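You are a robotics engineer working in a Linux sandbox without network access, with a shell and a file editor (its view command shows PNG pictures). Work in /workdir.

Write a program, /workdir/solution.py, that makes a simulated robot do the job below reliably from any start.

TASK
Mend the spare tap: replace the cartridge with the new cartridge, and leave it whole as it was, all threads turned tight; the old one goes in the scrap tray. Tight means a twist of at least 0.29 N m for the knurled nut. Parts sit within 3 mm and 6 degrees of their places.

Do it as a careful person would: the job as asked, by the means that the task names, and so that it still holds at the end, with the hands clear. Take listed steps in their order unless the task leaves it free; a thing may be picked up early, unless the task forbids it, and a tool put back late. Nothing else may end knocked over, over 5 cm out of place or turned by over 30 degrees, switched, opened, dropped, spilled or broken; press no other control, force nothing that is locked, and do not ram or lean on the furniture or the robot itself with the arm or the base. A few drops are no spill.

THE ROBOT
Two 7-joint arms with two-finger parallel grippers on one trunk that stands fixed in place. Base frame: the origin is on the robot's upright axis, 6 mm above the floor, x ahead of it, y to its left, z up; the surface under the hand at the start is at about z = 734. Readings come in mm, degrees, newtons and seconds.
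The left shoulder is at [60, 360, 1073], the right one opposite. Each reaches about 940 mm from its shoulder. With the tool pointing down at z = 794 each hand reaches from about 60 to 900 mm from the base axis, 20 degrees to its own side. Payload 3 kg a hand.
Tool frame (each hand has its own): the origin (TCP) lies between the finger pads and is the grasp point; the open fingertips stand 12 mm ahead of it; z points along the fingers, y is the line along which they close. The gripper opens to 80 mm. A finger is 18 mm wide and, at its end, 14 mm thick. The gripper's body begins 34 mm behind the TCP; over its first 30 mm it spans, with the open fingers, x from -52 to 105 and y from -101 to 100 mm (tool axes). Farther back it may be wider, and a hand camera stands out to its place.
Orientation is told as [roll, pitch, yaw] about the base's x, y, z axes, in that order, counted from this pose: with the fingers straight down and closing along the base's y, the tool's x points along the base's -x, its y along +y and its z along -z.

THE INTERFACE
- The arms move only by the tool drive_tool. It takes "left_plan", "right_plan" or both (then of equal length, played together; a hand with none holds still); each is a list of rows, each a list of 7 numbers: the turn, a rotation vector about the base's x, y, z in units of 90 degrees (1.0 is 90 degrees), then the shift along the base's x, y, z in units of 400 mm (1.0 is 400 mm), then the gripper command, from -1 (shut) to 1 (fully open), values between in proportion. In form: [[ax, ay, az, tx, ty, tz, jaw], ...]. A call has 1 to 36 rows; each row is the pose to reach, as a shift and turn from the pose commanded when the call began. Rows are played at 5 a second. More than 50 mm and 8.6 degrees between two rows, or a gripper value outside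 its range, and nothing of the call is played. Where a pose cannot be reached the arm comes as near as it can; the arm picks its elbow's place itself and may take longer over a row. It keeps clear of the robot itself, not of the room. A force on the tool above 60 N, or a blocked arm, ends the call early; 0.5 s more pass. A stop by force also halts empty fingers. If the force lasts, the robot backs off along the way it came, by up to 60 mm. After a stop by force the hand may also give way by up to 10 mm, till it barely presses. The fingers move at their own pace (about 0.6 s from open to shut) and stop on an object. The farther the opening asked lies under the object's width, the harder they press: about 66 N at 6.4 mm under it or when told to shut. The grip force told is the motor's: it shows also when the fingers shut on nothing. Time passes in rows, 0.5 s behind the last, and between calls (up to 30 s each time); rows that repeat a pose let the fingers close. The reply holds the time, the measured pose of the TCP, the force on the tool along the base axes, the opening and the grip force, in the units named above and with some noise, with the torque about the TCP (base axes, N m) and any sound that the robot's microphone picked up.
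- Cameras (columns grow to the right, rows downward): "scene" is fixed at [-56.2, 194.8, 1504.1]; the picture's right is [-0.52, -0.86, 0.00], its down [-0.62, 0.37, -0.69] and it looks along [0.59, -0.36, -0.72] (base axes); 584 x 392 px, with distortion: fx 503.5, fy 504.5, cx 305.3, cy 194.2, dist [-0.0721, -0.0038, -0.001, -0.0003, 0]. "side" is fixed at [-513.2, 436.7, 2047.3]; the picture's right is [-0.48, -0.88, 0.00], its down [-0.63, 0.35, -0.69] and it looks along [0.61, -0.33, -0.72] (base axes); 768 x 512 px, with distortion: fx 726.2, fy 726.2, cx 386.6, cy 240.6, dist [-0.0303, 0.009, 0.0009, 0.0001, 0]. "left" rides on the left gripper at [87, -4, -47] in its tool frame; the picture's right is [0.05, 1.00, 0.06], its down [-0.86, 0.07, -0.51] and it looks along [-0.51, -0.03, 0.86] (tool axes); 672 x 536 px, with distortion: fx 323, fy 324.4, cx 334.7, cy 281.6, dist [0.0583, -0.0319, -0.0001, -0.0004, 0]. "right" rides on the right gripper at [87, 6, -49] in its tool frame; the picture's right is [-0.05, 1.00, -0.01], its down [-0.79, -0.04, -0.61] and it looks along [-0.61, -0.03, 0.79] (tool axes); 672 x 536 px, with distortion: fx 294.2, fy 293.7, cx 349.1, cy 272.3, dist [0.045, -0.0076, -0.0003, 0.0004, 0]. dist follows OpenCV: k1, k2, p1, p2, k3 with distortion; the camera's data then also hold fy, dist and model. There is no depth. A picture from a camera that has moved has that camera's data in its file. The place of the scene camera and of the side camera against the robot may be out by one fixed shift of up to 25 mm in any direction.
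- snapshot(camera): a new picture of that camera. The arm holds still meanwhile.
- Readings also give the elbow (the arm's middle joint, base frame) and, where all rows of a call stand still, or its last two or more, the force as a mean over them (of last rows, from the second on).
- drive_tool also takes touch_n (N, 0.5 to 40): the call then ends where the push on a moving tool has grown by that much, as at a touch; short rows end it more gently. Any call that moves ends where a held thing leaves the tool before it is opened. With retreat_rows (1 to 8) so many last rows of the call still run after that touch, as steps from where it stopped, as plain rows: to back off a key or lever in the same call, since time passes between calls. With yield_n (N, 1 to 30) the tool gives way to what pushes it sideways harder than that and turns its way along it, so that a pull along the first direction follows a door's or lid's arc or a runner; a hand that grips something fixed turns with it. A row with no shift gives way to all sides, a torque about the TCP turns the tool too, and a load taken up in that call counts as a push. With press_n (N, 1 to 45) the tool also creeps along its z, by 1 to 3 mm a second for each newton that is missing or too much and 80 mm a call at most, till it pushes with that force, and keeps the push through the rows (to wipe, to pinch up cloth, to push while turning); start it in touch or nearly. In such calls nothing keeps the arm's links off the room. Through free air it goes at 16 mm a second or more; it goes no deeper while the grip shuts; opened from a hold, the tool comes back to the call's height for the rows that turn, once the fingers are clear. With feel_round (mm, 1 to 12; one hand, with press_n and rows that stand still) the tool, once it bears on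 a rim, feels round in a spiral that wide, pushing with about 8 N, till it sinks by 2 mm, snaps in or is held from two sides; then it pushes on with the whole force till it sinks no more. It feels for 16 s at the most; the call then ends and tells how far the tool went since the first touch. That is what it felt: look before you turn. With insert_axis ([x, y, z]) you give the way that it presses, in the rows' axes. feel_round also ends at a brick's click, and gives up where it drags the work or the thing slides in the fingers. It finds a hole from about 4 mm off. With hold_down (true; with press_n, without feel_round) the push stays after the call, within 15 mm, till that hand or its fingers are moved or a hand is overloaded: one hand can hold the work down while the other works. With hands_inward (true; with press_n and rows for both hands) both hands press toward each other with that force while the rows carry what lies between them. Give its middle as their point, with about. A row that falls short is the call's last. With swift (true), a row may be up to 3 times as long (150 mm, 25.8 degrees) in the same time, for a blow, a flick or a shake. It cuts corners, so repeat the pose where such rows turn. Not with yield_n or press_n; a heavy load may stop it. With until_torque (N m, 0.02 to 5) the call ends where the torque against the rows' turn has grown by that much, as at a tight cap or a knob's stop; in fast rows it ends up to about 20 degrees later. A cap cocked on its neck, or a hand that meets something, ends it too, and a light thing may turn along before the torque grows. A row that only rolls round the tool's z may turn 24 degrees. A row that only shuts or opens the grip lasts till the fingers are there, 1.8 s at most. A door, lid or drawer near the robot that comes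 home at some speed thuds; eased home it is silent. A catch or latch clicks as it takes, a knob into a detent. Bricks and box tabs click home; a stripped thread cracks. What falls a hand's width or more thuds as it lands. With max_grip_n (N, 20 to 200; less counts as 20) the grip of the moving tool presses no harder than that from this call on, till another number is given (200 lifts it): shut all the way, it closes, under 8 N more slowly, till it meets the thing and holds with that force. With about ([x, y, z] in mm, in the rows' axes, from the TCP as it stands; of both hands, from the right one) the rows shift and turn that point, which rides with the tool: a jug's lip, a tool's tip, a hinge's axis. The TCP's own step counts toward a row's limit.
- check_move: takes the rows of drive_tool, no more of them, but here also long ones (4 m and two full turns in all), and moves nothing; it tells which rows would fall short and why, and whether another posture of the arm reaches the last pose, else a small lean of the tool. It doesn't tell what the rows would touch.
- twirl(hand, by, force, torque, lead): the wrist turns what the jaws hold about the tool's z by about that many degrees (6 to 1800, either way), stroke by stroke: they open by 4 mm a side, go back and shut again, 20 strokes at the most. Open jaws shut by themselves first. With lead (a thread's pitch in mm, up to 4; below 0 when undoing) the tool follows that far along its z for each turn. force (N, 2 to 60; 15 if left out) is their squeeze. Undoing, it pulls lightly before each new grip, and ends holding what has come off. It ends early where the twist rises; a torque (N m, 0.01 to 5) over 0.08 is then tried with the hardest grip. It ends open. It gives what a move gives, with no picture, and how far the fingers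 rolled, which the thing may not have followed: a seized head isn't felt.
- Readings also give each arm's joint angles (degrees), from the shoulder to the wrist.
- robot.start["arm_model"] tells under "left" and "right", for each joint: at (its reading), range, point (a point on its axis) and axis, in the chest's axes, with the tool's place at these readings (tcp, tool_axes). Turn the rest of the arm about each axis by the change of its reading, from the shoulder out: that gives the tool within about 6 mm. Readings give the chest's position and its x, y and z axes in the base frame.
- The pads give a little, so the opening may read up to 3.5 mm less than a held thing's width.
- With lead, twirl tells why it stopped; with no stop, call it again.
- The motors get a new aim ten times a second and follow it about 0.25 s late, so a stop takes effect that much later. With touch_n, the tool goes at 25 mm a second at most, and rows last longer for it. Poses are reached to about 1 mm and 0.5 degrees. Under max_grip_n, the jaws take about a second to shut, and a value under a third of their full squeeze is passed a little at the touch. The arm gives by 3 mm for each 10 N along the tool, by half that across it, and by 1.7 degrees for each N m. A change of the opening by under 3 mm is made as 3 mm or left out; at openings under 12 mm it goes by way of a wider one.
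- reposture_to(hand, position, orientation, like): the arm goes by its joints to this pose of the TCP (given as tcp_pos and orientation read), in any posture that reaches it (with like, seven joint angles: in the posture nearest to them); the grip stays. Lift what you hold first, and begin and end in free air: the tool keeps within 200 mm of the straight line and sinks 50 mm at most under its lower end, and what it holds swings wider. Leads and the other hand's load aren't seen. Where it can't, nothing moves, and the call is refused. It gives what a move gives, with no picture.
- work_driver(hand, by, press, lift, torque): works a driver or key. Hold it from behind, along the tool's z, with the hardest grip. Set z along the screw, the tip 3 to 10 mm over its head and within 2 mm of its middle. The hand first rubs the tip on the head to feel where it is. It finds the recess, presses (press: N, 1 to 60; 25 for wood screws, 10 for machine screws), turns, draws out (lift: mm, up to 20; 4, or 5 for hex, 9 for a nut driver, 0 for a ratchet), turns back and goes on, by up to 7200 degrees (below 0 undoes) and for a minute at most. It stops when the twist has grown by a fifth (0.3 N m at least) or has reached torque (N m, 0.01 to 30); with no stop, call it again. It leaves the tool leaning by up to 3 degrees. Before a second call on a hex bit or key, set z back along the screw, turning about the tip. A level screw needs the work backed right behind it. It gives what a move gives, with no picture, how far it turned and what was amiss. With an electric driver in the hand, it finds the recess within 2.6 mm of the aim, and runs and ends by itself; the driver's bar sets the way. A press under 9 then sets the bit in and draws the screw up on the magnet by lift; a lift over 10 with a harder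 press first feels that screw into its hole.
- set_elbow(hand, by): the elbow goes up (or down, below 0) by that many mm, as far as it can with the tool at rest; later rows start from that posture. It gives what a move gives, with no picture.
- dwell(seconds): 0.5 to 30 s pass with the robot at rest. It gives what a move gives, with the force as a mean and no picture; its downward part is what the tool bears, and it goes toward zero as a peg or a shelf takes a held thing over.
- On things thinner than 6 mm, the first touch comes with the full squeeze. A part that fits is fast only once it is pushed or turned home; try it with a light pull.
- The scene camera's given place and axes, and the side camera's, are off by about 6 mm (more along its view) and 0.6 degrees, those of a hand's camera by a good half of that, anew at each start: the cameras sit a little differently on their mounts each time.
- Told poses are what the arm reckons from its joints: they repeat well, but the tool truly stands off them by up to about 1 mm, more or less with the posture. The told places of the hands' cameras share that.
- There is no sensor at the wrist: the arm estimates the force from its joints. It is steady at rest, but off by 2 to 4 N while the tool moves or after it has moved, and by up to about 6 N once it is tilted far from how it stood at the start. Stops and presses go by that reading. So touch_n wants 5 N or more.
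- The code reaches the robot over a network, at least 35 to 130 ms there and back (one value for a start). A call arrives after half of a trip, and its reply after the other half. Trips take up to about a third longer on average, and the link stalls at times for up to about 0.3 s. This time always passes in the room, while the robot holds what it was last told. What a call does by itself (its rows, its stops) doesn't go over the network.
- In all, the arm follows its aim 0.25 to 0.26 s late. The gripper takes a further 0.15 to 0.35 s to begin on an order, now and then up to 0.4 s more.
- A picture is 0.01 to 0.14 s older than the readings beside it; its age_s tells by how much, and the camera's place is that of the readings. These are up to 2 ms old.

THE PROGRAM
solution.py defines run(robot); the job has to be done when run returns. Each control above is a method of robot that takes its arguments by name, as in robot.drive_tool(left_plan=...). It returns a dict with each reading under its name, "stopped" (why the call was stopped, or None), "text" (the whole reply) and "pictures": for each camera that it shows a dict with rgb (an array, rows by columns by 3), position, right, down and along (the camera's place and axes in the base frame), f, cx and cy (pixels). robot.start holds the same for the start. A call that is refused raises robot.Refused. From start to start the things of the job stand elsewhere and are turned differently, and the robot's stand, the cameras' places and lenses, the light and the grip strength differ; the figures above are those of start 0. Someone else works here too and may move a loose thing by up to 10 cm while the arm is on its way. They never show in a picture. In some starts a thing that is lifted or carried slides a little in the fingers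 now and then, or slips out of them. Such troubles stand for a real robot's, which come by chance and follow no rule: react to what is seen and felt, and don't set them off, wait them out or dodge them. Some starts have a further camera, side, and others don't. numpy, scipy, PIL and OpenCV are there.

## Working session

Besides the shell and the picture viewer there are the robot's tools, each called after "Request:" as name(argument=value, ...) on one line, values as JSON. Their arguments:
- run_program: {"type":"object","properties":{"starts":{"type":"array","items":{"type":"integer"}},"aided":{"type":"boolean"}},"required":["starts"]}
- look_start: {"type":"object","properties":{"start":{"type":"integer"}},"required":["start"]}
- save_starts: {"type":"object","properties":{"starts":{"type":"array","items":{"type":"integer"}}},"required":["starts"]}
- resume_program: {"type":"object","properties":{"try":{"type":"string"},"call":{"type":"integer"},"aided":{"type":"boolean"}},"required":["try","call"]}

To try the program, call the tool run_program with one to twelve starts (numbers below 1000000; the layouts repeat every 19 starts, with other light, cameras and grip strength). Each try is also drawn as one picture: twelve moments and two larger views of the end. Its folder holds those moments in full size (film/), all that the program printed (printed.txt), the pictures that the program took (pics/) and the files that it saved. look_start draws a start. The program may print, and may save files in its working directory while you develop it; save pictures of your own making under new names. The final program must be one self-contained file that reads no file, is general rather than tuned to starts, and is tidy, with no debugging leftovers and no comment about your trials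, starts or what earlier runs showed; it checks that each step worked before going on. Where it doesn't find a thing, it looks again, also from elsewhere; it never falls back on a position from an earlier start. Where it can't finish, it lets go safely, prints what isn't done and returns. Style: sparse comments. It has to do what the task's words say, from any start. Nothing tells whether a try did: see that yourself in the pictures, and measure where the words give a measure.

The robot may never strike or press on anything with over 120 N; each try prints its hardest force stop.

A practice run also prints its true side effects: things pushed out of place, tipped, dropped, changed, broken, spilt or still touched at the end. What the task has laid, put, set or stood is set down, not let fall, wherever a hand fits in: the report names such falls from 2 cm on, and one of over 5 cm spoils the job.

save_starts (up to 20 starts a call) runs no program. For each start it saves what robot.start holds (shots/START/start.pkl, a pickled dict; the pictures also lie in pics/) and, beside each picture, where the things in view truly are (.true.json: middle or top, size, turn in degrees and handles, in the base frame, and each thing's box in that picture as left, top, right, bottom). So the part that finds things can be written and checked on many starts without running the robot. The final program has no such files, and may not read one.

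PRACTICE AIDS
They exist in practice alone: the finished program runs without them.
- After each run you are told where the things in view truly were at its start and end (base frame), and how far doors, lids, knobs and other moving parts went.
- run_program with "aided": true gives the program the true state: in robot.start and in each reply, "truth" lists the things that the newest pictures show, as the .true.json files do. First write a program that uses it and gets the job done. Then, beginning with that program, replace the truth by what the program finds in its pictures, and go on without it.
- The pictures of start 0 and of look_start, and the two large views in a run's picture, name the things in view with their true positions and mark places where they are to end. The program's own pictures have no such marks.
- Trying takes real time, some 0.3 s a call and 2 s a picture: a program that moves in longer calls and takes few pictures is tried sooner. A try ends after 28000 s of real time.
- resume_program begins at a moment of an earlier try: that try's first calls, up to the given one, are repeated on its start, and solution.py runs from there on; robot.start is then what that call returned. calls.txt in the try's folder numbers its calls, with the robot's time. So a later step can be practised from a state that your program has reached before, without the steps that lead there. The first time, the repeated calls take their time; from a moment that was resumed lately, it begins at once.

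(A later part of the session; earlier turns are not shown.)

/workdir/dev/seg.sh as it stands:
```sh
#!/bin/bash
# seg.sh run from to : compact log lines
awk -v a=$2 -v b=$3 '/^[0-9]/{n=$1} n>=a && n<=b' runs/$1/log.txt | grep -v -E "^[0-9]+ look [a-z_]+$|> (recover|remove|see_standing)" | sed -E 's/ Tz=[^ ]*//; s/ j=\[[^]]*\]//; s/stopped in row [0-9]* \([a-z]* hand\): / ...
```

Request:
run_program(starts=[52,53,54,55,56,57,58,59,60,61,62,63], aided=true)

```text
start 52: the program ran to its end; ended at 751 s after 386 calls; force stops 0; side effects: none; picture: runs/028_start52/film.png
truly, at the start (base frame, mm): new cartridge middle [574.0, 56.0, 770.0], turned -49.0 degrees; cover dome middle [488.0, -25.0, 830.0], turned -96.0 degrees; mixer handle middle [457.0, -22.0, 869.0], turned -96.0 degrees; scrap top [493.0, -172.0, 738.0], turned -82.0 degrees; cream gift box right inner wall middle [478.0, 290.0, 735.0], turned to 0.0 degrees (shut 90.0, open 0.0); cream gift box right wall top middle [476.0, 322.0, 735.0], turned to 0.0 degrees (shut 90.0, open 0.0); pink soap bottle middle [610.0, -340.0, 783.0], turned -108.0 degrees; cream gift box right outer wall middle [474.0, 354.0, 735.0], turned to -0.0 degrees (shut 90.0, open 0.0); cream gift box right back ear middle [557.0, 368.0, 735.0], turned to 0.0 degrees (shut 90.0, open 0.0); cream gift box right front ear middle [389.0, 357.0, 735.0], turned to -0.0 degrees (shut 90.0, open 0.0); scrap tray middle [493.0, -172.0, 746.0], turned -82.0 degrees; green soap bottle middle [602.0, -439.0, 783.0], turned -64.0 degrees; cream gift box right lid wing middle [643.0, 385.0, 735.0], turned to 0.0 degrees (shut 90.0, open 0.0); spare tap leaflet middle [797.0, -27.0, 867.0], turned -113.0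 degrees; pink pump head middle [497.0, -374.0, 745.0], turned -124.0 degrees; palm brush middle [400.0, -317.0, 771.0], turned -90.0 degrees
truly, at the end (base frame, mm): new cartridge middle [486.0, -25.0, 833.0], turned -96.0 degrees; cover dome middle [488.0, -25.0, 830.0], turned -97.0 degrees; mixer handle middle [457.0, -22.0, 869.0], turned -96.0 degrees; cartridge middle [489.0, -171.0, 774.0], turned -92.0 degrees; scrap top [493.0, -172.0, 738.0], turned -82.0 degrees; drip grid middle [396.0, -575.0, 745.0], turned -103.0 degrees; cream gift box front wall middle [381.0, 471.0, 735.0], turned to 0.0 degrees (shut 90.0, open 0.0); cream gift box middle [466.0, 477.0, 735.0], turned -86.0 degrees
truly, parts that move: cream gift box right inner wall turns from 90 (shut) to 0 (open) degrees: 0 at the start, 0 to 0 on the way, 0 at the end; cream gift box right wall top turns from 90 (shut) to 0 (open) degrees: 0 at the start, 0 to 0 on the way, 0 at the end; cream gift box right outer wall turns from 90 (shut) to 0 (open) degrees: -0 at the start, -0 to -0 on the way, -0 at the end; cream gift box right back ear turns from 90 (shut) to 0 (open) degrees: 0 at the start, 0 to 0 on the way, 0 at the end; cream gift box right front ear turns from 90 (shut) to 0 (open) degrees: -0 at the start, -0 to -0 on the way, -0 at the end; cream gift box right lid wing turns from 90 (shut) to 0 (open) degrees: 0 at the start, 0 to 0 on the way, 0 at the end; cream gift box front wall turns from 90 (shut) to 0 (open) degrees: 0 at the start, 0 to 0 on the way, 0 at the end; cream gift box back wall turns from 90 (shut) to 0 (open) degrees: -0 at the start, -0 to -0 on the way, -0 at the end
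The tap is mended.
calls 386 t 750.5 cpu 138

start 53: the program ran to its end; ended at 650 s after 348 calls; force stops 0; side effects: none; picture: runs/028_start53/film.png
truly, at the start (base frame, mm): new cartridge middle [537.0, 101.0, 769.0], turned 77.0 degrees; cover dome middle [468.0, 35.0, 833.0], turned -89.0 degrees; mixer handle middle [436.0, 34.0, 874.0], turned -89.0 degrees; scrap top [493.0, -90.0, 736.0], turned -102.0 degrees; pink soap bottle middle [646.0, -282.0, 781.0], turned -81.0 degrees; green soap bottle middle [579.0, -379.0, 781.0], turned -73.0 degrees; palm brush middle [505.0, -261.0, 768.0], turned -77.0 degrees; pink pump head middle [479.0, -325.0, 742.0], turned -100.0 degrees; cream gift box right lid wing middle [503.0, 316.0, 733.0], turned to 0.0 degrees (shut 90.0, open 0.0); cream gift box tuck flap middle [621.0, 371.0, 733.0], turned to -0.0 degrees (shut 90.0, open 0.0); cream gift box lid middle [550.0, 408.0, 733.0], turned to -0.0 degrees (shut 90.0, open 0.0); cream gift box right back ear middle [421.0, 346.0, 733.0], turned to 0.0 degrees (shut 90.0, open 0.0); cream gift box back wall middle [475.0, 447.0, 733.0], turned to -0.0 degrees (shut 90.0, open 0.0); spare tap leaflet middle [770.0, 94.0, 864.0], turned -94.0 degrees; scrap tray middle [493.0, -90.0, 744.0], turned -102.0 degrees; cream gift box left lid wing middle [598.0, 499.0, 733.0], turned to 0.0 degrees (shut 90.0, open 0.0)
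truly, at the end (base frame, mm): new cartridge middle [467.0, 34.0, 836.0], turned -89.0 degrees; cover dome middle [468.0, 35.0, 833.0], turned -89.0 degrees; mixer handle middle [436.0, 34.0, 874.0], turned -89.0 degrees; cartridge middle [488.0, -89.0, 773.0], turned -89.0 degrees; scrap top [493.0, -91.0, 736.0], turned -102.0 degrees; drip grid middle [421.0, -497.0, 742.0], turned -92.0 degrees
truly, parts that move: cream gift box right lid wing turns from 90 (shut) to 0 (open) degrees: 0 at the start, 0 to 0 on the way, 0 at the end; cream gift box tuck flap turns from 90 (shut) to 0 (open) degrees: -0 at the start, -0 to -0 on the way, -0 at the end; cream gift box lid turns from 90 (shut) to 0 (open) degrees: -0 at the start, -0 to -0 on the way, -0 at the end; cream gift box right back ear turns from 90 (shut) to 0 (open) degrees: 0 at the start, 0 to 0 on the way, 0 at the end; cream gift box back wall turns from 90 (shut) to 0 (open) degrees: -0 at the start, -0 to -0 on the way, -0 at the end; cream gift box left lid wing turns from 90 (shut) to 0 (open) degrees: 0 at the start, 0 to 0 on the way, 0 at the end; cream gift box left back ear turns from 90 (shut) to 0 (open) degrees: 0 at the start, 0 to 0 on the way, 0 at the end; cream gift box right inner wall turns from 90 (shut) to 0 (open) degrees: 0 at the start, 0 to 0 on the way, 0 at the end
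The tap is mended.
calls 348 t 650.0 cpu 46

start 54: the program ran to its end; ended at 668 s after 362 calls; force stops 0; side effects: none; picture: runs/028_start54/film.png
truly, at the start (base frame, mm): new cartridge middle [398.0, 258.0, 787.0], turned 142.0 degrees; cover dome middle [454.0, 110.0, 851.0], turned -83.0 degrees; mixer handle middle [422.0, 106.0, 892.0], turned -83.0 degrees; scrap top [512.0, -29.0, 753.0], turned -97.0 degrees; pink soap bottle middle [670.0, -184.0, 798.0], turned -109.0 degrees; green soap bottle middle [657.0, -270.0, 798.0], turned -65.0 degrees; palm brush middle [504.0, -183.0, 783.0], turned -33.0 degrees; pink pump head middle [551.0, -244.0, 760.0], turned -88.0 degrees; cream gift box right inner wall middle [478.0, 518.0, 750.0], turned to 0.0 degrees (shut 90.0, open 0.0); spare tap leaflet middle [693.0, 237.0, 882.0], turned -82.0 degrees; cream gift box right wall top middle [460.0, 544.0, 750.0], turned to 0.0 degrees (shut 90.0, open 0.0); scrap tray middle [512.0, -29.0, 761.0], turned -97.0 degrees; cream gift box right outer wall middle [442.0, 571.0, 750.0], turned to -0.0 degrees (shut 90.0, open 0.0); cream gift box right front ear middle [368.0, 531.0, 750.0], turned to -0.0 degrees (shut 90.0, open 0.0); cream gift box right back ear middle [507.0, 625.0, 750.0], turned to 0.0 degrees (shut 90.0, open 0.0); soap set leaflet middle [897.0, -377.0, 882.0], turned -90.0 degrees
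truly, at the end (base frame, mm): new cartridge middle [453.0, 110.0, 854.0], turned -83.0 degrees; cover dome middle [454.0, 110.0, 851.0], turned -84.0 degrees; mixer handle middle [422.0, 106.0, 892.0], turned -83.0 degrees; cartridge middle [512.0, -28.0, 791.0], turned -82.0 degrees; scrap top [512.0, -29.0, 753.0], turned -97.0 degrees; drip grid middle [495.0, -515.0, 759.0], turned -108.0 degrees
truly, parts that move: cream gift box right inner wall turns from 90 (shut) to 0 (open) degrees: 0 at the start, 0 to 0 on the way, 0 at the end; cream gift box right wall top turns from 90 (shut) to 0 (open) degrees: 0 at the start, 0 to 0 on the way, 0 at the end; cream gift box right outer wall turns from 90 (shut) to 0 (open) degrees: -0 at the start, -0 to -0 on the way, -0 at the end; cream gift box right front ear turns from 90 (shut) to 0 (open) degrees: -0 at the start, -0 to -0 on the way, -0 at the end; cream gift box right back ear turns from 90 (shut) to 0 (open) degrees: 0 at the start, 0 to 0 on the way, 0 at the end; cream gift box front wall turns from 90 (shut) to 0 (open) degrees: 0 at the start, 0 to 0 on the way, 0 at the end; cream gift box left front ear turns from 90 (shut) to 0 (open) degrees: -0 at the start, -0 to -0 on the way, -0 at the end
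The tap is mended.
calls 362 t 668.0 cpu 64

start 55: the program ran to its end; ended at 706 s after 396 calls; force stops 0; side effects: none; picture: runs/028_start55/film.png
truly, at the start (base frame, mm): new cartridge middle [572.0, 162.0, 783.0], turned -83.0 degrees; cover dome middle [575.0, -39.0, 852.0], turned -92.0 degrees; mixer handle middle [540.0, -38.0, 896.0], turned -92.0 degrees; scrap top [608.0, -187.0, 747.0], turned -87.0 degrees; pink soap bottle middle [739.0, -352.0, 792.0], turned -45.0 degrees; green soap bottle middle [674.0, -438.0, 792.0], turned -97.0 degrees; palm brush middle [505.0, -391.0, 777.0], turned -89.0 degrees; pink pump head middle [579.0, -408.0, 753.0], turned -125.0 degrees; cream gift box right back ear middle [623.0, 280.0, 744.0], turned to 0.0 degrees (shut 90.0, open 0.0); scrap tray middle [608.0, -187.0, 755.0], turned -87.0 degrees; cream gift box right lid wing middle [710.0, 279.0, 744.0], turned to 0.0 degrees (shut 90.0, open 0.0); cream gift box right inner wall middle [530.0, 220.0, 744.0], turned to 0.0 degrees (shut 90.0, open 0.0); cream gift box right wall top middle [534.0, 252.0, 744.0], turned to 0.0 degrees (shut 90.0, open 0.0); cream gift box right outer wall middle [539.0, 284.0, 744.0], turned to -0.0 degrees (shut 90.0, open 0.0); spare tap leaflet middle [870.0, -6.0, 876.0], turned -107.0 degrees; cream gift box back wall middle [641.0, 393.0, 744.0], turned to -0.0 degrees (shut 90.0, open 0.0)
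truly, at the end (base frame, mm): new cartridge middle [574.0, -39.0, 854.0], turned -92.0 degrees; cover dome middle [575.0, -39.0, 852.0], turned -91.0 degrees; mixer handle middle [540.0, -38.0, 896.0], turned -92.0 degrees; cartridge middle [599.0, -177.0, 787.0], turned -102.0 degrees; scrap top [608.0, -187.0, 747.0], turned -87.0 degrees; cream gift box left front ear middle [489.0, 531.0, 744.0], turned to -0.0 degrees (shut 90.0, open 0.0); palm brush middle [505.0, -391.0, 777.0], turned -89.0 degrees; drip grid middle [503.0, -609.0, 755.0], turned -80.0 degrees; cream gift box front wall middle [472.0, 417.0, 744.0], turned to 0.0 degrees (shut 90.0, open 0.0)
truly, parts that move: cream gift box right back ear turns from 90 (shut) to 0 (open) degrees: 0 at the start, 0 to 0 on the way, 0 at the end; cream gift box right lid wing turns from 90 (shut) to 0 (open) degrees: 0 at the start, 0 to 0 on the way, 0 at the end; cream gift box right inner wall turns from 90 (shut) to 0 (open) degrees: 0 at the start, 0 to 0 on the way, 0 at the end; cream gift box right wall top turns from 90 (shut) to 0 (open) degrees: 0 at the start, 0 to 0 on the way, 0 at the end; cream gift box right outer wall turns from 90 (shut) to 0 (open) degrees: -0 at the start, -0 to -0 on the way, -0 at the end; cream gift box back wall turns from 90 (shut) to 0 (open) degrees: -0 at the start, -0 to -0 on the way, -0 at the end; cream gift box lid turns from 90 (shut) to 0 (open) degrees: -0 at the start, -0 to -0 on the way, -0 at the end; cream gift box right front ear turns from 90 (shut) to 0 (open) degrees: -0 at the start, -0 to -0 on the way, -0 at the end
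The tap is mended.
calls 396 t 706.0 cpu 56

start 56: the program ran to its end; ended at 750 s after 378 calls; force stops 0; side effects: none; picture: runs/028_start56/film.png
truly, at the start (base frame, mm): new cartridge middle [433.0, 328.0, 771.0], turned 89.0 degrees; cover dome middle [431.0, 106.0, 832.0], turned -83.0 degrees; mixer handle middle [401.0, 102.0, 870.0], turned -83.0 degrees; scrap top [491.0, -49.0, 739.0], turned -78.0 degrees; scrap tray middle [491.0, -49.0, 748.0], turned -78.0 degrees; palm brush middle [422.0, -242.0, 770.0], turned -116.0 degrees; pink soap bottle middle [636.0, -190.0, 784.0], turned -68.0 degrees; pink pump head middle [537.0, -231.0, 746.0], turned -74.0 degrees; cream gift box right back ear middle [400.0, 475.0, 736.0], turned to 0.0 degrees (shut 90.0, open 0.0); cream gift box right lid wing middle [478.0, 437.0, 736.0], turned to 0.0 degrees (shut 90.0, open 0.0); cream gift box right inner wall middle [290.0, 463.0, 736.0], turned to 0.0 degrees (shut 90.0, open 0.0); spare tap leaflet middle [678.0, 162.0, 868.0], turned -90.0 degrees; cream gift box right wall top middle [308.0, 490.0, 736.0], turned to 0.0 degrees (shut 90.0, open 0.0); cream gift box right outer wall middle [326.0, 516.0, 736.0], turned to -0.0 degrees (shut 90.0, open 0.0); green soap bottle middle [602.0, -289.0, 784.0], turned -77.0 degrees
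truly, at the end (base frame, mm): new cartridge middle [430.0, 106.0, 834.0], turned -84.0 degrees; cover dome middle [431.0, 106.0, 832.0], turned -83.0 degrees; mixer handle middle [401.0, 102.0, 870.0], turned -83.0 degrees; cartridge middle [488.0, -49.0, 775.0], turned -84.0 degrees; scrap top [491.0, -49.0, 739.0], turned -78.0 degrees; cream gift box right outer wall middle [326.0, 516.0, 736.0], turned to -0.0 degrees (shut 90.0, open 0.0); cream gift box right wall top middle [308.0, 490.0, 736.0], turned to 0.0 degrees (shut 90.0, open 0.0); cream gift box right front ear middle [260.0, 570.0, 736.0], turned to -0.0 degrees (shut 90.0, open 0.0); cream gift box right inner wall middle [290.0, 463.0, 736.0], turned to 0.0 degrees (shut 90.0, open 0.0); cream gift box right back ear middle [400.0, 475.0, 736.0], turned to 0.0 degrees (shut 90.0, open 0.0); cream gift box middle [395.0, 618.0, 736.0], turned -124.0 degrees; cream gift box back wall middle [465.0, 570.0, 736.0], turned to -0.0 degrees (shut 90.0, open 0.0); drip grid middle [475.0, -433.0, 746.0], turned -83.0 degrees
truly, parts that move: cream gift box right back ear turns from 90 (shut) to 0 (open) degrees: 0 at the start, 0 to 0 on the way, 0 at the end; cream gift box right lid wing turns from 90 (shut) to 0 (open) degrees: 0 at the start, 0 to 0 on the way, 0 at the end; cream gift box right inner wall turns from 90 (shut) to 0 (open) degrees: 0 at the start, 0 to 0 on the way, 0 at the end; cream gift box right wall top turns from 90 (shut) to 0 (open) degrees: 0 at the start, 0 to 0 on the way, 0 at the end; cream gift box right outer wall turns from 90 (shut) to 0 (open) degrees: -0 at the start, -0 to -0 on the way, -0 at the end; cream gift box tuck flap turns from 90 (shut) to 0 (open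) degrees: -0 at the start, -0 to -0 on the way, -0 at the end; cream gift box lid turns from 90 (shut) to 0 (open) degrees: -0 at the start, -0 to -0 on the way, -0 at the end; cream gift box back wall turns from 90 (shut) to 0 (open) degrees: -0 at the start, -0 to -0 on the way, -0 at the end
The tap is mended.
calls 378 t 749.5 cpu 59

start 57: the program ran to its end; ended at 3340 s after 967 calls; force stops 0; side effects: none; picture: runs/028_start57/film.png
truly, at the start (base frame, mm): new cartridge middle [444.0, 90.0, 773.0], turned 89.0 degrees; cover dome middle [448.0, -40.0, 838.0], turned -83.0 degrees; mixer handle middle [415.0, -44.0, 879.0], turned -83.0 degrees; scrap top [496.0, -176.0, 738.0], turned -88.0 degrees; palm brush middle [410.0, -367.0, 769.0], turned -88.0 degrees; pink soap bottle middle [646.0, -334.0, 783.0], turned -78.0 degrees; scrap tray middle [496.0, -176.0, 746.0], turned -88.0 degrees; pink pump head middle [542.0, -385.0, 745.0], turned -64.0 degrees; green soap bottle middle [613.0, -425.0, 783.0], turned -81.0 degrees; spare tap leaflet middle [698.0, 37.0, 867.0], turned -65.0 degrees
truly, at the end (base frame, mm): new cartridge middle [446.0, -41.0, 840.0], turned -83.0 degrees; knurled nut middle [448.0, -40.0, 835.0], turned 9.0 degrees; cover dome middle [448.0, -40.0, 838.0], turned -83.0 degrees; mixer handle middle [399.0, 11.0, 764.0], turned -158.0 degrees; cartridge middle [495.0, -175.0, 777.0], turned -81.0 degrees; scrap top [496.0, -176.0, 738.0], turned -88.0 degrees; cream gift box left outer wall middle [298.0, 560.0, 736.0], turned to -0.0 degrees (shut 90.0, open 0.0); cream gift box left back ear middle [382.0, 562.0, 736.0], turned to 0.0 degrees (shut 90.0, open 0.0); cream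 gift box left wall top middle [294.0, 592.0, 736.0], turned to 0.0 degrees (shut 90.0, open 0.0); cream gift box left inner wall middle [290.0, 624.0, 736.0], turned to 0.0 degrees (shut 90.0, open 0.0); cream gift box middle [313.0, 438.0, 736.0], turned -83.0 degrees; cream gift box back wall middle [398.0, 449.0, 736.0], turned to -0.0 degrees (shut 90.0, open 0.0); cream gift box left front ear middle [215.0, 542.0, 736.0], turned to -0.0 degrees (shut 90.0, open 0.0); palm brush middle [410.0, -367.0, 769.0], turned -88.0 degrees; drip grid middle [461.0, -584.0, 746.0], turned -55.0 degrees; cream gift box left lid wing middle [469.0, 561.0, 736.0], turned to 0.0 degrees (shut 90.0, open 0.0)
truly, parts that move: cream gift box right back ear turns from 90 (shut) to 0 (open) degrees: 0 at the start, 0 to 0 on the way, 0 at the end; cream gift box right inner wall turns from 90 (shut) to 0 (open) degrees: 0 at the start, 0 to 0 on the way, 0 at the end; cream gift box right wall top turns from 90 (shut) to 0 (open) degrees: 0 at the start, 0 to 0 on the way, 0 at the end; cream gift box right lid wing turns from 90 (shut) to 0 (open) degrees: 0 at the start, 0 to 0 on the way, 0 at the end; cream gift box right outer wall turns from 90 (shut) to 0 (open) degrees: -0 at the start, -0 to -0 on the way, -0 at the end; cream gift box back wall turns from 90 (shut) to 0 (open) degrees: -0 at the start, -0 to -0 on the way, -0 at the end; cream gift box right front ear turns from 90 (shut) to 0 (open) degrees: -0 at the start, -0 to -0 on the way, -0 at the end; cream gift box lid turns from 90 (shut) to 0 (open) degrees: -0 at the start, -0 to -0 on the way, -0 at the end
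Not done: fit the handle
calls 967 t 3340.2 cpu 2261

start 58: the program ran to its end; ended at 684 s after 375 calls; force stops 0; side effects: none; picture: runs/028_start58/film.png
truly, at the start (base frame, mm): new cartridge middle [724.0, 85.0, 770.0], turned -28.0 degrees; cover dome middle [601.0, 1.0, 835.0], turned -91.0 degrees; mixer handle middle [568.0, 1.0, 876.0], turned -91.0 degrees; scrap top [630.0, -127.0, 735.0], turned -79.0 degrees; cream gift box right inner wall middle [611.0, 312.0, 733.0], turned to 0.0 degrees (shut 90.0, open 0.0); cream gift box right wall top middle [601.0, 342.0, 733.0], turned to 0.0 degrees (shut 90.0, open 0.0); cream gift box right outer wall middle [590.0, 372.0, 733.0], turned to -0.0 degrees (shut 90.0, open 0.0); cream gift box right front ear middle [508.0, 353.0, 733.0], turned to -0.0 degrees (shut 90.0, open 0.0); palm brush middle [580.0, -333.0, 767.0], turned -131.0 degrees; cream gift box right back ear middle [668.0, 406.0, 733.0], turned to 0.0 degrees (shut 90.0, open 0.0); pink soap bottle middle [691.0, -336.0, 781.0], turned -65.0 degrees; scrap tray middle [630.0, -127.0, 743.0], turned -79.0 degrees; cream gift box middle [552.0, 489.0, 733.0], turned -72.0 degrees; cream gift box front wall middle [471.0, 462.0, 733.0], turned to 0.0 degrees (shut 90.0, open 0.0); cream gift box right lid wing middle [746.0, 445.0, 733.0], turned to 0.0 degrees (shut 90.0, open 0.0); cream gift box back wall middle [633.0, 516.0, 733.0], turned to -0.0 degrees (shut 90.0, open 0.0)
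truly, at the end (base frame, mm): new cartridge middle [599.0, 1.0, 837.0], turned -91.0 degrees; cover dome middle [601.0, 1.0, 835.0], turned -91.0 degrees; mixer handle middle [568.0, 1.0, 876.0], turned -91.0 degrees; cartridge middle [626.0, -127.0, 774.0], turned -98.0 degrees; scrap top [630.0, -127.0, 735.0], turned -79.0 degrees; cream gift box left front ear middle [435.0, 571.0, 733.0], turned to -0.0 degrees (shut 90.0, open 0.0); cream gift box front wall middle [471.0, 462.0, 733.0], turned to 0.0 degrees (shut 90.0, open 0.0)
truly, parts that move: cream gift box right inner wall turns from 90 (shut) to 0 (open) degrees: 0 at the start, 0 to 0 on the way, 0 at the end; cream gift box right wall top turns from 90 (shut) to 0 (open) degrees: 0 at the start, 0 to 0 on the way, 0 at the end; cream gift box right outer wall turns from 90 (shut) to 0 (open) degrees: -0 at the start, -0 to -0 on the way, -0 at the end; cream gift box right front ear turns from 90 (shut) to 0 (open) degrees: -0 at the start, -0 to -0 on the way, -0 at the end; cream gift box right back ear turns from 90 (shut) to 0 (open) degrees: 0 at the start, 0 to 0 on the way, 0 at the end; cream gift box front wall turns from 90 (shut) to 0 (open) degrees: 0 at the start, 0 to 0 on the way, 0 at the end; cream gift box right lid wing turns from 90 (shut) to 0 (open) degrees: 0 at the start, 0 to 0 on the way, 0 at the end; cream gift box back wall turns from 90 (shut) to 0 (open) degrees: -0 at the start, -0 to -0 on the way, -0 at the end
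The tap is mended.
calls 375 t 684.1 cpu 45

start 59: the program ran to its end; ended at 755 s after 396 calls; force stops 0; side effects: none; picture: runs/028_start59/film.png
truly, at the start (base frame, mm): new cartridge middle [627.0, 93.0, 771.0], turned 101.0 degrees; cover dome middle [506.0, 62.0, 839.0], turned -94.0 degrees; mixer handle middle [472.0, 65.0, 881.0], turned -94.0 degrees; scrap top [536.0, -85.0, 736.0], turned -84.0 degrees; pink soap bottle middle [605.0, -248.0, 781.0], turned -110.0 degrees; green soap bottle middle [664.0, -347.0, 781.0], turned -119.0 degrees; pink pump head middle [505.0, -387.0, 743.0], turned -66.0 degrees; scrap tray middle [536.0, -85.0, 744.0], turned -84.0 degrees; cream gift box right inner wall middle [560.0, 339.0, 733.0], turned to 0.0 degrees (shut 90.0, open 0.0); palm brush middle [396.0, -270.0, 767.0], turned -101.0 degrees; cream gift box right wall top middle [552.0, 370.0, 733.0], turned to 0.0 degrees (shut 90.0, open 0.0); cream gift box right outer wall middle [543.0, 401.0, 733.0], turned to -0.0 degrees (shut 90.0, open 0.0); cream gift box right front ear middle [460.0, 387.0, 733.0], turned to -0.0 degrees (shut 90.0, open 0.0); cream gift box right back ear middle [622.0, 431.0, 733.0], turned to 0.0 degrees (shut 90.0, open 0.0); spare tap leaflet middle [798.0, 86.0, 865.0], turned -105.0 degrees
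truly, at the end (base frame, mm): new cartridge middle [504.0, 62.0, 841.0], turned -94.0 degrees; cover dome middle [506.0, 62.0, 839.0], turned -94.0 degrees; mixer handle middle [472.0, 64.0, 881.0], turned -94.0 degrees; cartridge middle [534.0, -85.0, 775.0], turned -98.0 degrees; scrap top [536.0, -85.0, 736.0], turned -84.0 degrees; drip grid middle [417.0, -556.0, 744.0], turned -120.0 degrees; cream gift box left front ear middle [400.0, 609.0, 733.0], turned to -0.0 degrees (shut 90.0, open 0.0); cream gift box front wall middle [429.0, 497.0, 733.0], turned to 0.0 degrees (shut 90.0, open 0.0)
truly, parts that move: cream gift box right inner wall turns from 90 (shut) to 0 (open) degrees: 0 at the start, 0 to 0 on the way, 0 at the end; cream gift box right wall top turns from 90 (shut) to 0 (open) degrees: 0 at the start, 0 to 0 on the way, 0 at the end; cream gift box right outer wall turns from 90 (shut) to 0 (open) degrees: -0 at the start, -0 to -0 on the way, -0 at the end; cream gift box right front ear turns from 90 (shut) to 0 (open) degrees: -0 at the start, -0 to -0 on the way, -0 at the end; cream gift box right back ear turns from 90 (shut) to 0 (open) degrees: 0 at the start, 0 to 0 on the way, 0 at the end; cream gift box front wall turns from 90 (shut) to 0 (open) degrees: 0 at the start, 0 to 0 on the way, 0 at the end; cream gift box right lid wing turns from 90 (shut) to 0 (open) degrees: 0 at the start, 0 to 0 on the way, 0 at the end; cream gift box back wall turns from 90 (shut) to 0 (open) degrees: -0 at the start, -0 to -0 on the way, -0 at the end
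The tap is mended.
calls 396 t 754.5 cpu 64

start 60: the program ran to its end; ended at 1263 s after 646 calls; force stops 0; side effects: none; picture: runs/028_start60/film.png
truly, at the start (base frame, mm): new cartridge middle [363.0, -65.0, 768.0], turned 7.0 degrees; cover dome middle [516.0, -79.0, 833.0], turned -93.0 degrees; mixer handle middle [484.0, -78.0, 874.0], turned -93.0 degrees; scrap top [543.0, -220.0, 734.0], turned -90.0 degrees; palm brush middle [514.0, -384.0, 765.0], turned -106.0 degrees; pink soap bottle middle [587.0, -437.0, 779.0], turned -49.0 degrees; scrap tray middle [543.0, -220.0, 742.0], turned -90.0 degrees; green soap bottle middle [686.0, -497.0, 779.0], turned -136.0 degrees; cream gift box right inner wall middle [466.0, 214.0, 731.0], turned to 0.0 degrees (shut 90.0, open 0.0); pink pump head middle [480.0, -524.0, 741.0], turned -90.0 degrees; spare tap leaflet middle [746.0, -67.0, 863.0], turned -95.0 degrees; cream gift box right wall top middle [472.0, 245.0, 731.0], turned to 0.0 degrees (shut 90.0, open 0.0); cream gift box right outer wall middle [478.0, 277.0, 731.0], turned to -0.0 degrees (shut 90.0, open 0.0); cream gift box right front ear middle [397.0, 300.0, 731.0], turned to -0.0 degrees (shut 90.0, open 0.0)
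truly, at the end (base frame, mm): new cartridge middle [515.0, -79.0, 835.0], turned -93.0 degrees; cover dome middle [516.0, -79.0, 833.0], turned -93.0 degrees; mixer handle middle [484.0, -76.0, 874.0], turned -95.0 degrees; cartridge middle [541.0, -217.0, 772.0], turned -94.0 degrees; scrap top [543.0, -220.0, 734.0], turned -90.0 degrees; cream gift box left front ear middle [442.0, 526.0, 731.0], turned to -0.0 degrees (shut 90.0, open 0.0); pink pump head middle [480.0, -524.0, 741.0], turned -90.0 degrees; cream gift box front wall middle [419.0, 413.0, 731.0], turned to 0.0 degrees (shut 90.0, open 0.0)
truly, parts that move: cream gift box right inner wall turns from 90 (shut) to 0 (open) degrees: 0 at the start, 0 to 0 on the way, 0 at the end; cream gift box right wall top turns from 90 (shut) to 0 (open) degrees: 0 at the start, 0 to 0 on the way, 0 at the end; cream gift box right outer wall turns from 90 (shut) to 0 (open) degrees: -0 at the start, -0 to -0 on the way, -0 at the end; cream gift box right front ear turns from 90 (shut) to 0 (open) degrees: -0 at the start, -0 to -0 on the way, -0 at the end; cream gift box right back ear turns from 90 (shut) to 0 (open) degrees: 0 at the start, 0 to 0 on the way, 0 at the end; cream gift box front wall turns from 90 (shut) to 0 (open) degrees: 0 at the start, 0 to 0 on the way, 0 at the end; cream gift box back wall turns from 90 (shut) to 0 (open) degrees: -0 at the start, -0 to -0 on the way, -0 at the end; cream gift box right lid wing turns from 90 (shut) to 0 (open) degrees: 0 at the start, 0 to 0 on the way, 0 at the end
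The tap is mended.
calls 646 t 1263.1 cpu 134

start 61: the program ran to its end; ended at 759 s after 393 calls; force stops 0; side effects: none; picture: runs/028_start61/film.png
truly, at the start (base frame, mm): new cartridge middle [545.0, 134.0, 776.0], turned 140.0 degrees; cover dome middle [484.0, 20.0, 839.0], turned -93.0 degrees; mixer handle middle [452.0, 22.0, 879.0], turned -93.0 degrees; scrap top [501.0, -143.0, 743.0], turned -86.0 degrees; palm brush middle [475.0, -293.0, 776.0], turned -131.0 degrees; pink soap bottle middle [624.0, -304.0, 788.0], turned -88.0 degrees; scrap tray middle [501.0, -143.0, 751.0], turned -86.0 degrees; green soap bottle middle [651.0, -405.0, 788.0], turned -88.0 degrees; pink pump head middle [496.0, -410.0, 749.0], turned -101.0 degrees
truly, at the end (base frame, mm): new cartridge middle [482.0, 20.0, 841.0], turned -93.0 degrees; cover dome middle [484.0, 20.0, 839.0], turned -94.0 degrees; mixer handle middle [452.0, 22.0, 879.0], turned -93.0 degrees; cartridge middle [499.0, -135.0, 780.0], turned -146.0 degrees; scrap top [501.0, -143.0, 743.0], turned -86.0 degrees; cream gift box right front ear middle [372.0, 523.0, 740.0], turned to -0.0 degrees (shut 90.0, open 0.0); drip grid middle [417.0, -519.0, 749.0], turned -88.0 degrees; cream gift box front wall middle [422.0, 626.0, 740.0], turned to 0.0 degrees (shut 90.0, open 0.0); cream gift box right outer wall middle [444.0, 479.0, 740.0], turned to -0.0 degrees (shut 90.0, open 0.0); cream gift box right wall top middle [429.0, 450.0, 740.0], turned to 0.0 degrees (shut 90.0, open 0.0); cream gift box right inner wall middle [415.0, 421.0, 740.0], turned to 0.0 degrees (shut 90.0, open 0.0); cream gift box middle [498.0, 589.0, 740.0], turned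 -116.0 degrees
truly, parts that move: cream gift box right inner wall turns from 90 (shut) to 0 (open) degrees: 0 at the start, 0 to 0 on the way, 0 at the end; cream gift box right wall top turns from 90 (shut) to 0 (open) degrees: 0 at the start, 0 to 0 on the way, 0 at the end; cream gift box right back ear turns from 90 (shut) to 0 (open) degrees: 0 at the start, 0 to 0 on the way, 0 at the end; cream gift box right outer wall turns from 90 (shut) to 0 (open) degrees: -0 at the start, -0 to -0 on the way, -0 at the end; cream gift box right lid wing turns from 90 (shut) to 0 (open) degrees: 0 at the start, 0 to 0 on the way, 0 at the end; cream gift box right front ear turns from 90 (shut) to 0 (open) degrees: -0 at the start, -0 to -0 on the way, -0 at the end; cream gift box lid turns from 90 (shut) to 0 (open) degrees: -0 at the start, -0 to -0 on the way, -0 at the end; cream gift box back wall turns from 90 (shut) to 0 (open) degrees: -0 at the start, -0 to -0 on the way, -0 at the end
The tap is mended.
calls 393 t 758.7 cpu 59

start 62: the program ran to its end; ended at 1077 s after 526 calls; force stops 0; side effects: none; picture: runs/028_start62/film.png
truly, at the start (base frame, mm): new cartridge middle [503.0, 185.0, 772.0], turned -9.0 degrees; cover dome middle [419.0, 48.0, 836.0], turned -85.0 degrees; mixer handle middle [387.0, 45.0, 877.0], turned -85.0 degrees; scrap top [475.0, -96.0, 738.0], turned -99.0 degrees; spare tap leaflet middle [679.0, 128.0, 866.0], turned -82.0 degrees; cream gift box right lid wing middle [474.0, 480.0, 735.0], turned to 0.0 degrees (shut 90.0, open 0.0); cream gift box right back ear middle [389.0, 462.0, 735.0], turned to 0.0 degrees (shut 90.0, open 0.0); cream gift box right inner wall middle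 [310.0, 385.0, 735.0], turned to 0.0 degrees (shut 90.0, open 0.0); pink soap bottle middle [580.0, -252.0, 783.0], turned -90.0 degrees; cream gift box right wall top middle [308.0, 417.0, 735.0], turned to 0.0 degrees (shut 90.0, open 0.0); cream gift box right outer wall middle [305.0, 449.0, 735.0], turned to -0.0 degrees (shut 90.0, open 0.0); scrap tray middle [475.0, -96.0, 746.0], turned -99.0 degrees; cream gift box lid middle [466.0, 583.0, 735.0], turned to -0.0 degrees (shut 90.0, open 0.0); cream gift box tuck flap middle [546.0, 588.0, 735.0], turned to -0.0 degrees (shut 90.0, open 0.0); palm brush middle [409.0, -285.0, 766.0], turned -68.0 degrees; cream gift box back wall middle [383.0, 577.0, 735.0], turned to -0.0 degrees (shut 90.0, open 0.0)
truly, at the end (base frame, mm): new cartridge middle [418.0, 48.0, 838.0], turned -86.0 degrees; cover dome middle [419.0, 48.0, 836.0], turned -85.0 degrees; mixer handle middle [413.0, 175.0, 750.0], turned 112.0 degrees; cartridge middle [475.0, -96.0, 776.0], turned -91.0 degrees; scrap top [475.0, -97.0, 738.0], turned -99.0 degrees; cream gift box right inner wall middle [310.0, 385.0, 735.0], turned to 0.0 degrees (shut 90.0, open 0.0); cream gift box right wall top middle [308.0, 417.0, 735.0], turned to 0.0 degrees (shut 90.0, open 0.0); cream gift box right outer wall middle [305.0, 449.0, 735.0], turned to -0.0 degrees (shut 90.0, open 0.0); cream gift box right back ear middle [389.0, 462.0, 735.0], turned to 0.0 degrees (shut 90.0, open 0.0); cream gift box right front ear middle [221.0, 451.0, 735.0], turned to -0.0 degrees (shut 90.0, open 0.0); spare tap leaflet middle [679.0, 128.0, 866.0], turned -82.0 degrees; cream gift box right lid wing middle [474.0, 480.0, 735.0], turned to 0.0 degrees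 (shut 90.0, open 0.0); scrap tray middle [475.0, -97.0, 746.0], turned -99.0 degrees; cream gift box middle [297.0, 571.0, 735.0], turned -86.0 degrees; cream gift box back wall middle [383.0, 577.0, 735.0], turned to -0.0 degrees (shut 90.0, open 0.0); drip grid middle [421.0, -478.0, 745.0], turned -87.0 degrees
truly, parts that move: cream gift box right lid wing turns from 90 (shut) to 0 (open) degrees: 0 at the start, 0 to 0 on the way, 0 at the end; cream gift box right back ear turns from 90 (shut) to 0 (open) degrees: 0 at the start, 0 to 0 on the way, 0 at the end; cream gift box right inner wall turns from 90 (shut) to 0 (open) degrees: 0 at the start, 0 to 0 on the way, 0 at the end; cream gift box right wall top turns from 90 (shut) to 0 (open) degrees: 0 at the start, 0 to 0 on the way, 0 at the end; cream gift box right outer wall turns from 90 (shut) to 0 (open) degrees: -0 at the start, -0 to -0 on the way, -0 at the end; cream gift box lid turns from 90 (shut) to 0 (open) degrees: -0 at the start, -0 to -0 on the way, -0 at the end; cream gift box tuck flap turns from 90 (shut) to 0 (open) degrees: -0 at the start, -0 to -0 on the way, -0 at the end; cream gift box back wall turns from 90 (shut) to 0 (open) degrees: -0 at the start, -0 to -0 on the way, -0 at the end
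Not done: fit the handle
calls 526 t 1076.8 cpu 191

start 63: the program ran to its end; ended at 665 s after 358 calls; force stops 0; side effects: none; picture: runs/028_start63/film.png
truly, at the start (base frame, mm): new cartridge middle [348.0, 27.0, 783.0], turned -114.0 degrees; cover dome middle [457.0, -40.0, 852.0], turned -86.0 degrees; mixer handle middle [422.0, -43.0, 896.0], turned -86.0 degrees; scrap top [492.0, -177.0, 746.0], turned -82.0 degrees; pink soap bottle middle [645.0, -335.0, 791.0], turned -94.0 degrees; palm brush middle [485.0, -363.0, 779.0], turned -44.0 degrees; spare tap leaflet middle [658.0, 15.0, 875.0], turned -82.0 degrees; scrap tray middle [492.0, -177.0, 755.0], turned -82.0 degrees; green soap bottle middle [657.0, -441.0, 791.0], turned -82.0 degrees; pink pump head middle [494.0, -463.0, 753.0], turned -136.0 degrees; cream gift box right inner wall middle [416.0, 287.0, 744.0], turned to 0.0 degrees (shut 90.0, open 0.0)
truly, at the end (base frame, mm): new cartridge middle [455.0, -41.0, 854.0], turned -87.0 degrees; cover dome middle [457.0, -40.0, 852.0], turned -94.0 degrees; mixer handle middle [422.0, -43.0, 896.0], turned -86.0 degrees; cartridge middle [486.0, -176.0, 787.0], turned -81.0 degrees; scrap top [492.0, -178.0, 746.0], turned -82.0 degrees; cream gift box left outer wall middle [308.0, 577.0, 744.0], turned to -0.0 degrees (shut 90.0, open 0.0); cream gift box left wall top middle [297.0, 607.0, 744.0], turned to 0.0 degrees (shut 90.0, open 0.0); cream gift box middle [351.0, 462.0, 744.0], turned -70.0 degrees; cream gift box left back ear middle [390.0, 599.0, 744.0], turned to 0.0 degrees (shut 90.0, open 0.0); cream gift box left front ear middle [232.0, 540.0, 744.0], turned to -0.0 degrees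 (shut 90.0, open 0.0); cream gift box left inner wall middle [286.0, 637.0, 744.0], turned to 0.0 degrees (shut 90.0, open 0.0); cream gift box back wall middle [431.0, 492.0, 744.0], turned to -0.0 degrees (shut 90.0, open 0.0); cream gift box front wall middle [271.0, 432.0, 744.0], turned to 0.0 degrees (shut 90.0, open 0.0); drip grid middle [439.0, -657.0, 753.0], turned -61.0 degrees; pink pump head middle [494.0, -463.0, 753.0], turned -136.0 degrees; cream gift box left lid wing middle [475.0, 618.0, 744.0], turned to 0.0 degrees (shut 90.0, open 0.0)
truly, parts that move: cream gift box right inner wall turns from 90 (shut) to 0 (open) degrees: 0 at the start, 0 to 0 on the way, 0 at the end; cream gift box right wall top turns from 90 (shut) to 0 (open) degrees: 0 at the start, 0 to 0 on the way, 0 at the end; cream gift box right outer wall turns from 90 (shut) to 0 (open) degrees: -0 at the start, -0 to -0 on the way, -0 at the end; cream gift box right back ear turns from 90 (shut) to 0 (open) degrees: 0 at the start, 0 to 0 on the way, 0 at the end; cream gift box right front ear turns from 90 (shut) to 0 (open) degrees: -0 at the start, -0 to -0 on the way, -0 at the end; cream gift box right lid wing turns from 90 (shut) to 0 (open) degrees: 0 at the start, 0 to 0 on the way, 0 at the end; cream gift box back wall turns from 90 (shut) to 0 (open) degrees: -0 at the start, -0 to -0 on the way, -0 at the end; cream gift box front wall turns from 90 (shut) to 0 (open) degrees: 0 at the start, 0 to 0 on the way, 0 at the end
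The tap is mended.
calls 358 t 665.2 cpu 64
```

```bash
cd /workdir && python3 dev/ev.py runs/028_* 2>&1 | cut -c1-200
```

```text
== runs/028_start52
347 find(1) handle = <[434,139,734] y-72 s0.58> TRUE [425,169,750] y-72 t0
== runs/028_start53
== runs/028_start54
== runs/028_start55
== runs/028_start56
== runs/028_start57
52 !! park ('it slipped out of the fingers')
83 !! inspect handle ('the left arm was stopped on its way') TRUE [399,11,764] y-68 t90
121 find(4) handle = <[363,13,756] y112 t90 s0.25> TRUE [399,11,764] y-68 t90
508 !! find handle ('it was not found') TRUE [399,11,764] y-68 t90
757 find(9) handle = <[464,-0,754] y159 t85 s0.22> TRUE [399,11,764] y-68 t90
768 !! shift handle ('the fingers met something') TRUE [399,11,764] y-68 t90
778 find(1) handle = <[465,-1,756] y-175 t90 s0.23> TRUE [399,11,764] y-68 t90
778 !! shift handle ('neither hand can get at it') TRUE [399,11,764] y-68 t90
887 find(10) handle = <[464,-0,753] y149 t85 s0.22> TRUE [399,11,764] y-68 t90
== runs/028_start58
== runs/028_start59
152 !! park ('it slipped out of the fingers')
181 find(1) ring = <[440,-67,731] y0 s0.57> TRUE [440,-67,737] y-23 t0
== runs/028_start60
406 !! screw_on ('it did not come tight')
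483 find(1) nut = <[414,7,731] y0 s0.66> TRUE [414,7,748] y-92 t0
587 !! pick handle ('it slipped out of the fingers') TRUE [497,57,747] y-76 t0
611 find(1) handle = <[504,24,731] y-75 s0.44> TRUE [497,57,747] y-76 t0
== runs/028_start61
223 !! pick ring ('it was no longer there') TRUE [349,-157,743] y-13 t0
232 find(1) ring = <[348,-156,738] y0 s0.57> TRUE [349,-157,743] y-13 t0
== runs/028_start62
198 !! park None ('it slipped out of the fingers')
228 find(1) new = <[505,188,734] y-140 s0.52> TRUE [505,187,772] y37 t0
410 !! put_on ('it slipped out of the fingers')
442 find(2) handle = <[505,148,761] y-101 t176 s0.35> TRUE [498,116,747] y-103 t176
449 find(1) handle = <[505,148,761] y-103 t176 s0.33> TRUE [498,116,747] y-103 t176
469 shifted handle TRUE [311,-65,750] y-180 t90
477 find(1) handle = <[295,-97,757] y-179 t90 s0.24> TRUE [311,-65,750] y-180 t90
502 shifted handle TRUE [413,175,750] y-158 t0
504 !! inspect handle ('the left arm was stopped on its way') TRUE [413,175,750] y-158 t0
== runs/028_start63
68 !! take_off dome ('it slipped out of the fingers') TRUE [457,-41,853] y-4 t0
```

```bash
cd /workdir && dev/seg.sh 028_start62 494 512 250; echo; grep -E "^(503|504|506) " runs/028_start62/log.txt | cut -c1-400
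```

```text
494 l park p=[345.5,-112.1,923.1] o=[0.6,-0.3,19.3] F=[-1.6,0.1,-1.6] w=39.4 g=59 handle:[357,-78,910] y-108 t45
495 l park p=[376.5,168.0,922.8] o=[0.2,-0.2,-44.2] F=[-1.1,-1.7,-1.9] w=39.4 g=60 handle:[412,173,909] y-172 t45
496 l park p=[376.1,167.1,923.2] o=[0.2,-28.4,-44.3] F=[0.5,-0.5,0.0] w=39.4 g=59 handle:[415,169,921] y-164 t17
497 l park p=[376.5,167.8,802.8] o=[0.3,-28.1,-44.4] F=[-0.2,-0.4,-0.4] w=39.4 g=59 handle:[416,170,801] y-164 t17
498 l set_down p=[376.5,167.6,772.7] o=[0.3,-28.1,-44.4] F=[1.8,-1.1,-0.6] w=39.4 g=59 handle:[416,170,771] y-164 t17
 > measure_hold = handle<[-1.9,0.0,-13.3] y-128.2 t45 s0.35>
500 l set_down p=[376.8,167.4,752.2] o=[0.3,-28.1,-44.4] F=[1.3,-0.1,1.5] w=39.4 g=60 TOUCH handle:[416,170,751] y-164 t17
501 l release p=[376.9,167.5,752.2] o=[0.3,-28.1,-44.4] F=[1.4,-0.4,0.9] w=61.4 g=0 handle:[413,175,750] y-158 t0
502 l release p=[361.0,182.3,792.0] o=[0.3,-28.1,-44.3] F=[1.7,-0.5,-0.5] w=61.4 g=0
 > set_down 734.93 = 
 > park [-28.00 0.00] None = 
 > shift handle = 
503 l inspect p=[361.0,183.1,920.8] o=[0.2,-28.1,-44.2] F=[0.4,-1.0,-1.2] w=61.4 g=0
504 l inspect p=[361.3,183.0,920.8] o=[0.1,-12.1,-44.4] F=[-0.9,0.0,-1.4] w=61.4 g=0 left hand out of reach,approached as far as the arm can: row 3 (row 3: joint 6,7 at its end (1 is at the sho
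 !! inspect handle [382.8,161.7,751.8] Mishap('the left arm was stopped on its way')
 PRINT Trying to fit the handle: the left arm was stopped on its way.
505 l recover p=[361.6,183.0,920.0] o=[0.1,-12.1,-44.4] F=[-0.2,0.1,-1.3] w=76.4 g=0 left hand out of reach,approached as far as the arm can: row 1 (row 1: joint 6,7 at its end (1 is at the sho
506 l recover p=[360.7,183.7,920.2] o=[0.1,-12.1,-44.4] F=[0.3,-0.2,-0.8] w=76.4 g=0 left hand out of reach,approached as far as the arm can: row 1 (row 1: joint 6,7 at its end (1 is at the sho
507 l inspect p=[361.1,183.8,918.9] o=[0.3,-11.6,-44.4] F=[0.3,-0.1,0.5] w=76.4 g=0 left hand out of reach,approached as far as the arm can: row 1 (row 1: joint 6,7 at its end (1 is at the sho
 !! inspect handle [382.8,161.7,751.8] Mishap('the left arm was stopped on its way')
 PRINT Trying to fit the handle: the left arm was stopped on its way.
508 l recover p=[360.5,184.5,918.1] o=[0.2,-11.6,-44.4] F=[0.9,-0.3,1.2] w=80.0 g=0 left hand out of reach,approached as far as the arm can: row 1 (row 1: joint 6,7 at its end (1 is at the sho
509 l recover p=[360.5,184.5,918.1] o=[0.2,-11.6,-44.4] F=[0.8,-0.3,1.1] w=80.0 g=0 left hand out of reach,approached as far as the arm can: row 1 (row 1: joint 6,7 at its end (1 is at the sho
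510 l inspect p=[359.8,185.3,917.2] o=[0.2,-11.6,-44.4] F=[1.2,-0.7,1.4] w=80.0 g=0 left hand out of reach,approached as far as the arm can: row 1 (row 1: joint 6,7 at its end (1 is at the sho
 !! inspect handle [382.8,161.7,751.8] Mishap('the left arm was stopped on its way')
 PRINT Trying to fit the handle: the left arm was stopped on its way.
511 l recover p=[359.9,185.2,916.2] o=[0.3,-11.3,-44.8] F=[0.3,-0.1,1.6] w=80.0 g=0 left hand out of reach,approached as far as the arm can: row 1 (row 1: joint 6,7 at its end (1 is at the sho
512 l recover p=[359.8,185.3,916.2] o=[0.3,-11.3,-44.8] F=[0.3,-0.1,1.5] w=80.0 g=0 left hand out of reach,approached as far as the arm can: row 1 (row 1: joint 6,7 at its end (1 is at the sho

503 l inspect t=1054.7 p=[361.0,183.1,920.8] o=[0.2,-28.1,-44.2] F=[0.4,-1.0,-1.2] Tz=-0.11 j=[43,-11,-35,161,-116,-11,82] w=61.4 g=0
504 l inspect t=1058.0 p=[361.3,183.0,920.8] o=[0.1,-12.1,-44.4] F=[-0.9,0.0,-1.4] Tz=0.06 j=[-69,-16,86,144,-138,-33,119] w=61.4 g=0 left hand out of reach, approached as far as the arm can: row 3 (row 3: joint 6, 7 at its end (1 is at the sho
506 l recover t=1060.1 p=[360.7,183.7,920.2] o=[0.1,-12.1,-44.4] F=[0.3,-0.2,-0.8] Tz=0.01 j=[-69,-16,86,144,-138,-33,118] w=76.4 g=0 left hand out of reach, approached as far as the arm can: row 1 (row 1: joint 6, 7 at its end (1 is at the sho
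```

```bash
cd /workdir && dev/seg.sh 028_start57 48 122 200 | grep -v "inspect p=\|overview p=\|sweeps p=" ; grep -E "^(82|83) " runs/028_start57/log.txt | cut -c1-400
```

```text
48 l take_off p=[447.7,-41.4,910.5] o=[-0.2,-0.1,7.0] F=[-0.2,0.7,-0.9] w=40.3 g=39 handle:[415,-45,909] y7 t0
 > measure_hold = handle<[0.2,-0.3,-18.1] y-0.0 s0.41>
 > take_off handle <[448.0,-40.6,863.0] y7.0 s0.38> = 
51 l park p=[328.2,28.1,911.6] o=[-0.1,0.1,-63.8] F=[1.2,-0.5,0.5] w=40.3 g=39 handle:[314,58,910] y-64 t0
52 l park p=[328.4,28.1,836.7] o=[-0.1,0.0,-63.7] F=[0.4,1.7,-0.5] w=0.0 g=27 the held thing left the tool handle:[399,11,764] y-64 t91
 !! park Mishap('it slipped out of the fingers')
 PRINT Trying to take off the handle: it slipped out of the fingers.
53 l recover p=[328.4,28.1,836.8] o=[-0.1,0.0,-63.7] F=[0.4,1.9,-0.5] w=15.1 g=0 handle:[399,11,764] y-68 t90
54 l recover p=[328.2,27.8,876.9] o=[-0.1,-0.1,-63.7] F=[0.0,2.1,-1.0] w=15.1 g=0
55 l on_tap p=[328.1,28.6,923.9] o=[-0.1,-0.1,-63.7] F=[1.2,2.0,-1.0] w=15.1 g=0
56 l on_tap p=[448.0,-40.0,924.6] o=[0.1,0.0,7.0] F=[1.1,1.7,0.1] w=15.1 g=0
57 look on_tap nut:[448,-40,836] y179 t0 old:[446,-41,840] y7 t0
58 l on_tap p=[447.7,-40.3,925.1] o=[0.1,0.0,-43.0] F=[0.5,1.1,-0.9] w=15.1 g=0
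60 l on_tap p=[448.2,-40.4,924.8] o=[0.1,0.0,46.9] F=[0.2,1.4,0.0] w=15.1 g=0
 > on_tap handle = 
 > changed_spots [ ] [ ] [448.0,-40.6,747.2] [arr(304,3) arr(100,3) arr(96,3)] = arr(5,3) 
 > see_part handle 1.00 [ ] [[361.0,-4.6,734.2]] = <[357.7,10.3,756.9] y117.1 t90 s0.19> 
 > inspect handle [361.0,-4.6,747.2] = <[357.7,10.3,756.9] y117.1 t90 s0.19> 
 > see_part handle 1.00 [ ] [[430.0,7.4,734.2] [430.0,7.4,753.3]] = <[467.7,0.8,756.9] y-81.2 t90 s0.15> 
 > inspect handle [430.0,7.4,747.2] = <[467.7,0.8,756.9] y-81.2 t90 s0.15> 
 !! inspect handle [-191.0,-310.6,747.2] Mishap('the left arm was stopped on its way')
 !! inspect handle [-191.0,397.4,747.2] Mishap('the left arm was stopped on its way')
 > changed_spots [ ] [ ] [448.0,-40.6,747.2] [arr(304,3) arr(100,3) arr(96,3)] = arr(5,3) 
 > see_part handle 1.00 [ ] [[355.0,7.4,734.2]] = <[363.0,13.9,756.9] y112.2 t90 s0.25> 
 > inspect handle [355.0,7.4,747.2] = <[363.0,13.9,756.9] y112.2 t90 s0.25> 
 > see_part handle 1.00 [ ] [[433.0,4.4,734.2] [433.0,4.4,753.3]] = <[463.7,-1.6,755.6] y170.0 t85 s0.22> 
 > inspect handle [433.0,4.4,747.2] = <[463.7,-1.6,755.6] y170.0 t85 s0.22> 
 > see_part handle 1.00 [ ] [[694.0,406.4,734.2]] = <[692.4,416.2,756.9] y-4.0 t90 s0.21> 
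 > inspect handle [694.0,406.4,747.2] = <[692.4,416.2,756.9] y-4.0 t90 s0.21> 
 > see_part handle 1.00 [ ] [[688.0,466.4,734.2]] = <[710.5,472.6,756.9] y12.4 t90 s0.19> 
 > inspect handle [688.0,466.4,747.2] = <[710.5,472.6,756.9] y12.4 t90 s0.19> 
 > find handle = <[363.0,13.9,756.9] y112.2 t90 s0.25> 
122 l on_tap p=[688.3,466.9,1013.6] o=[0.2,0.2,82.6] F=[-0.6,1.9,-0.4] w=80.1 g=0
82 look inspect
83 l inspect t=214.3 p=[122.5,-150.0,924.1] o=[-0.2,-0.1,116.4] F=[-0.4,1.8,-0.2] Tz=0.03 j=[39,10,44,134,-11,40,-153] w=80.1 g=0 left hand out of reach, approached as far as the arm can: row 9 (row 9: the arm would meet the other arm; shor
```

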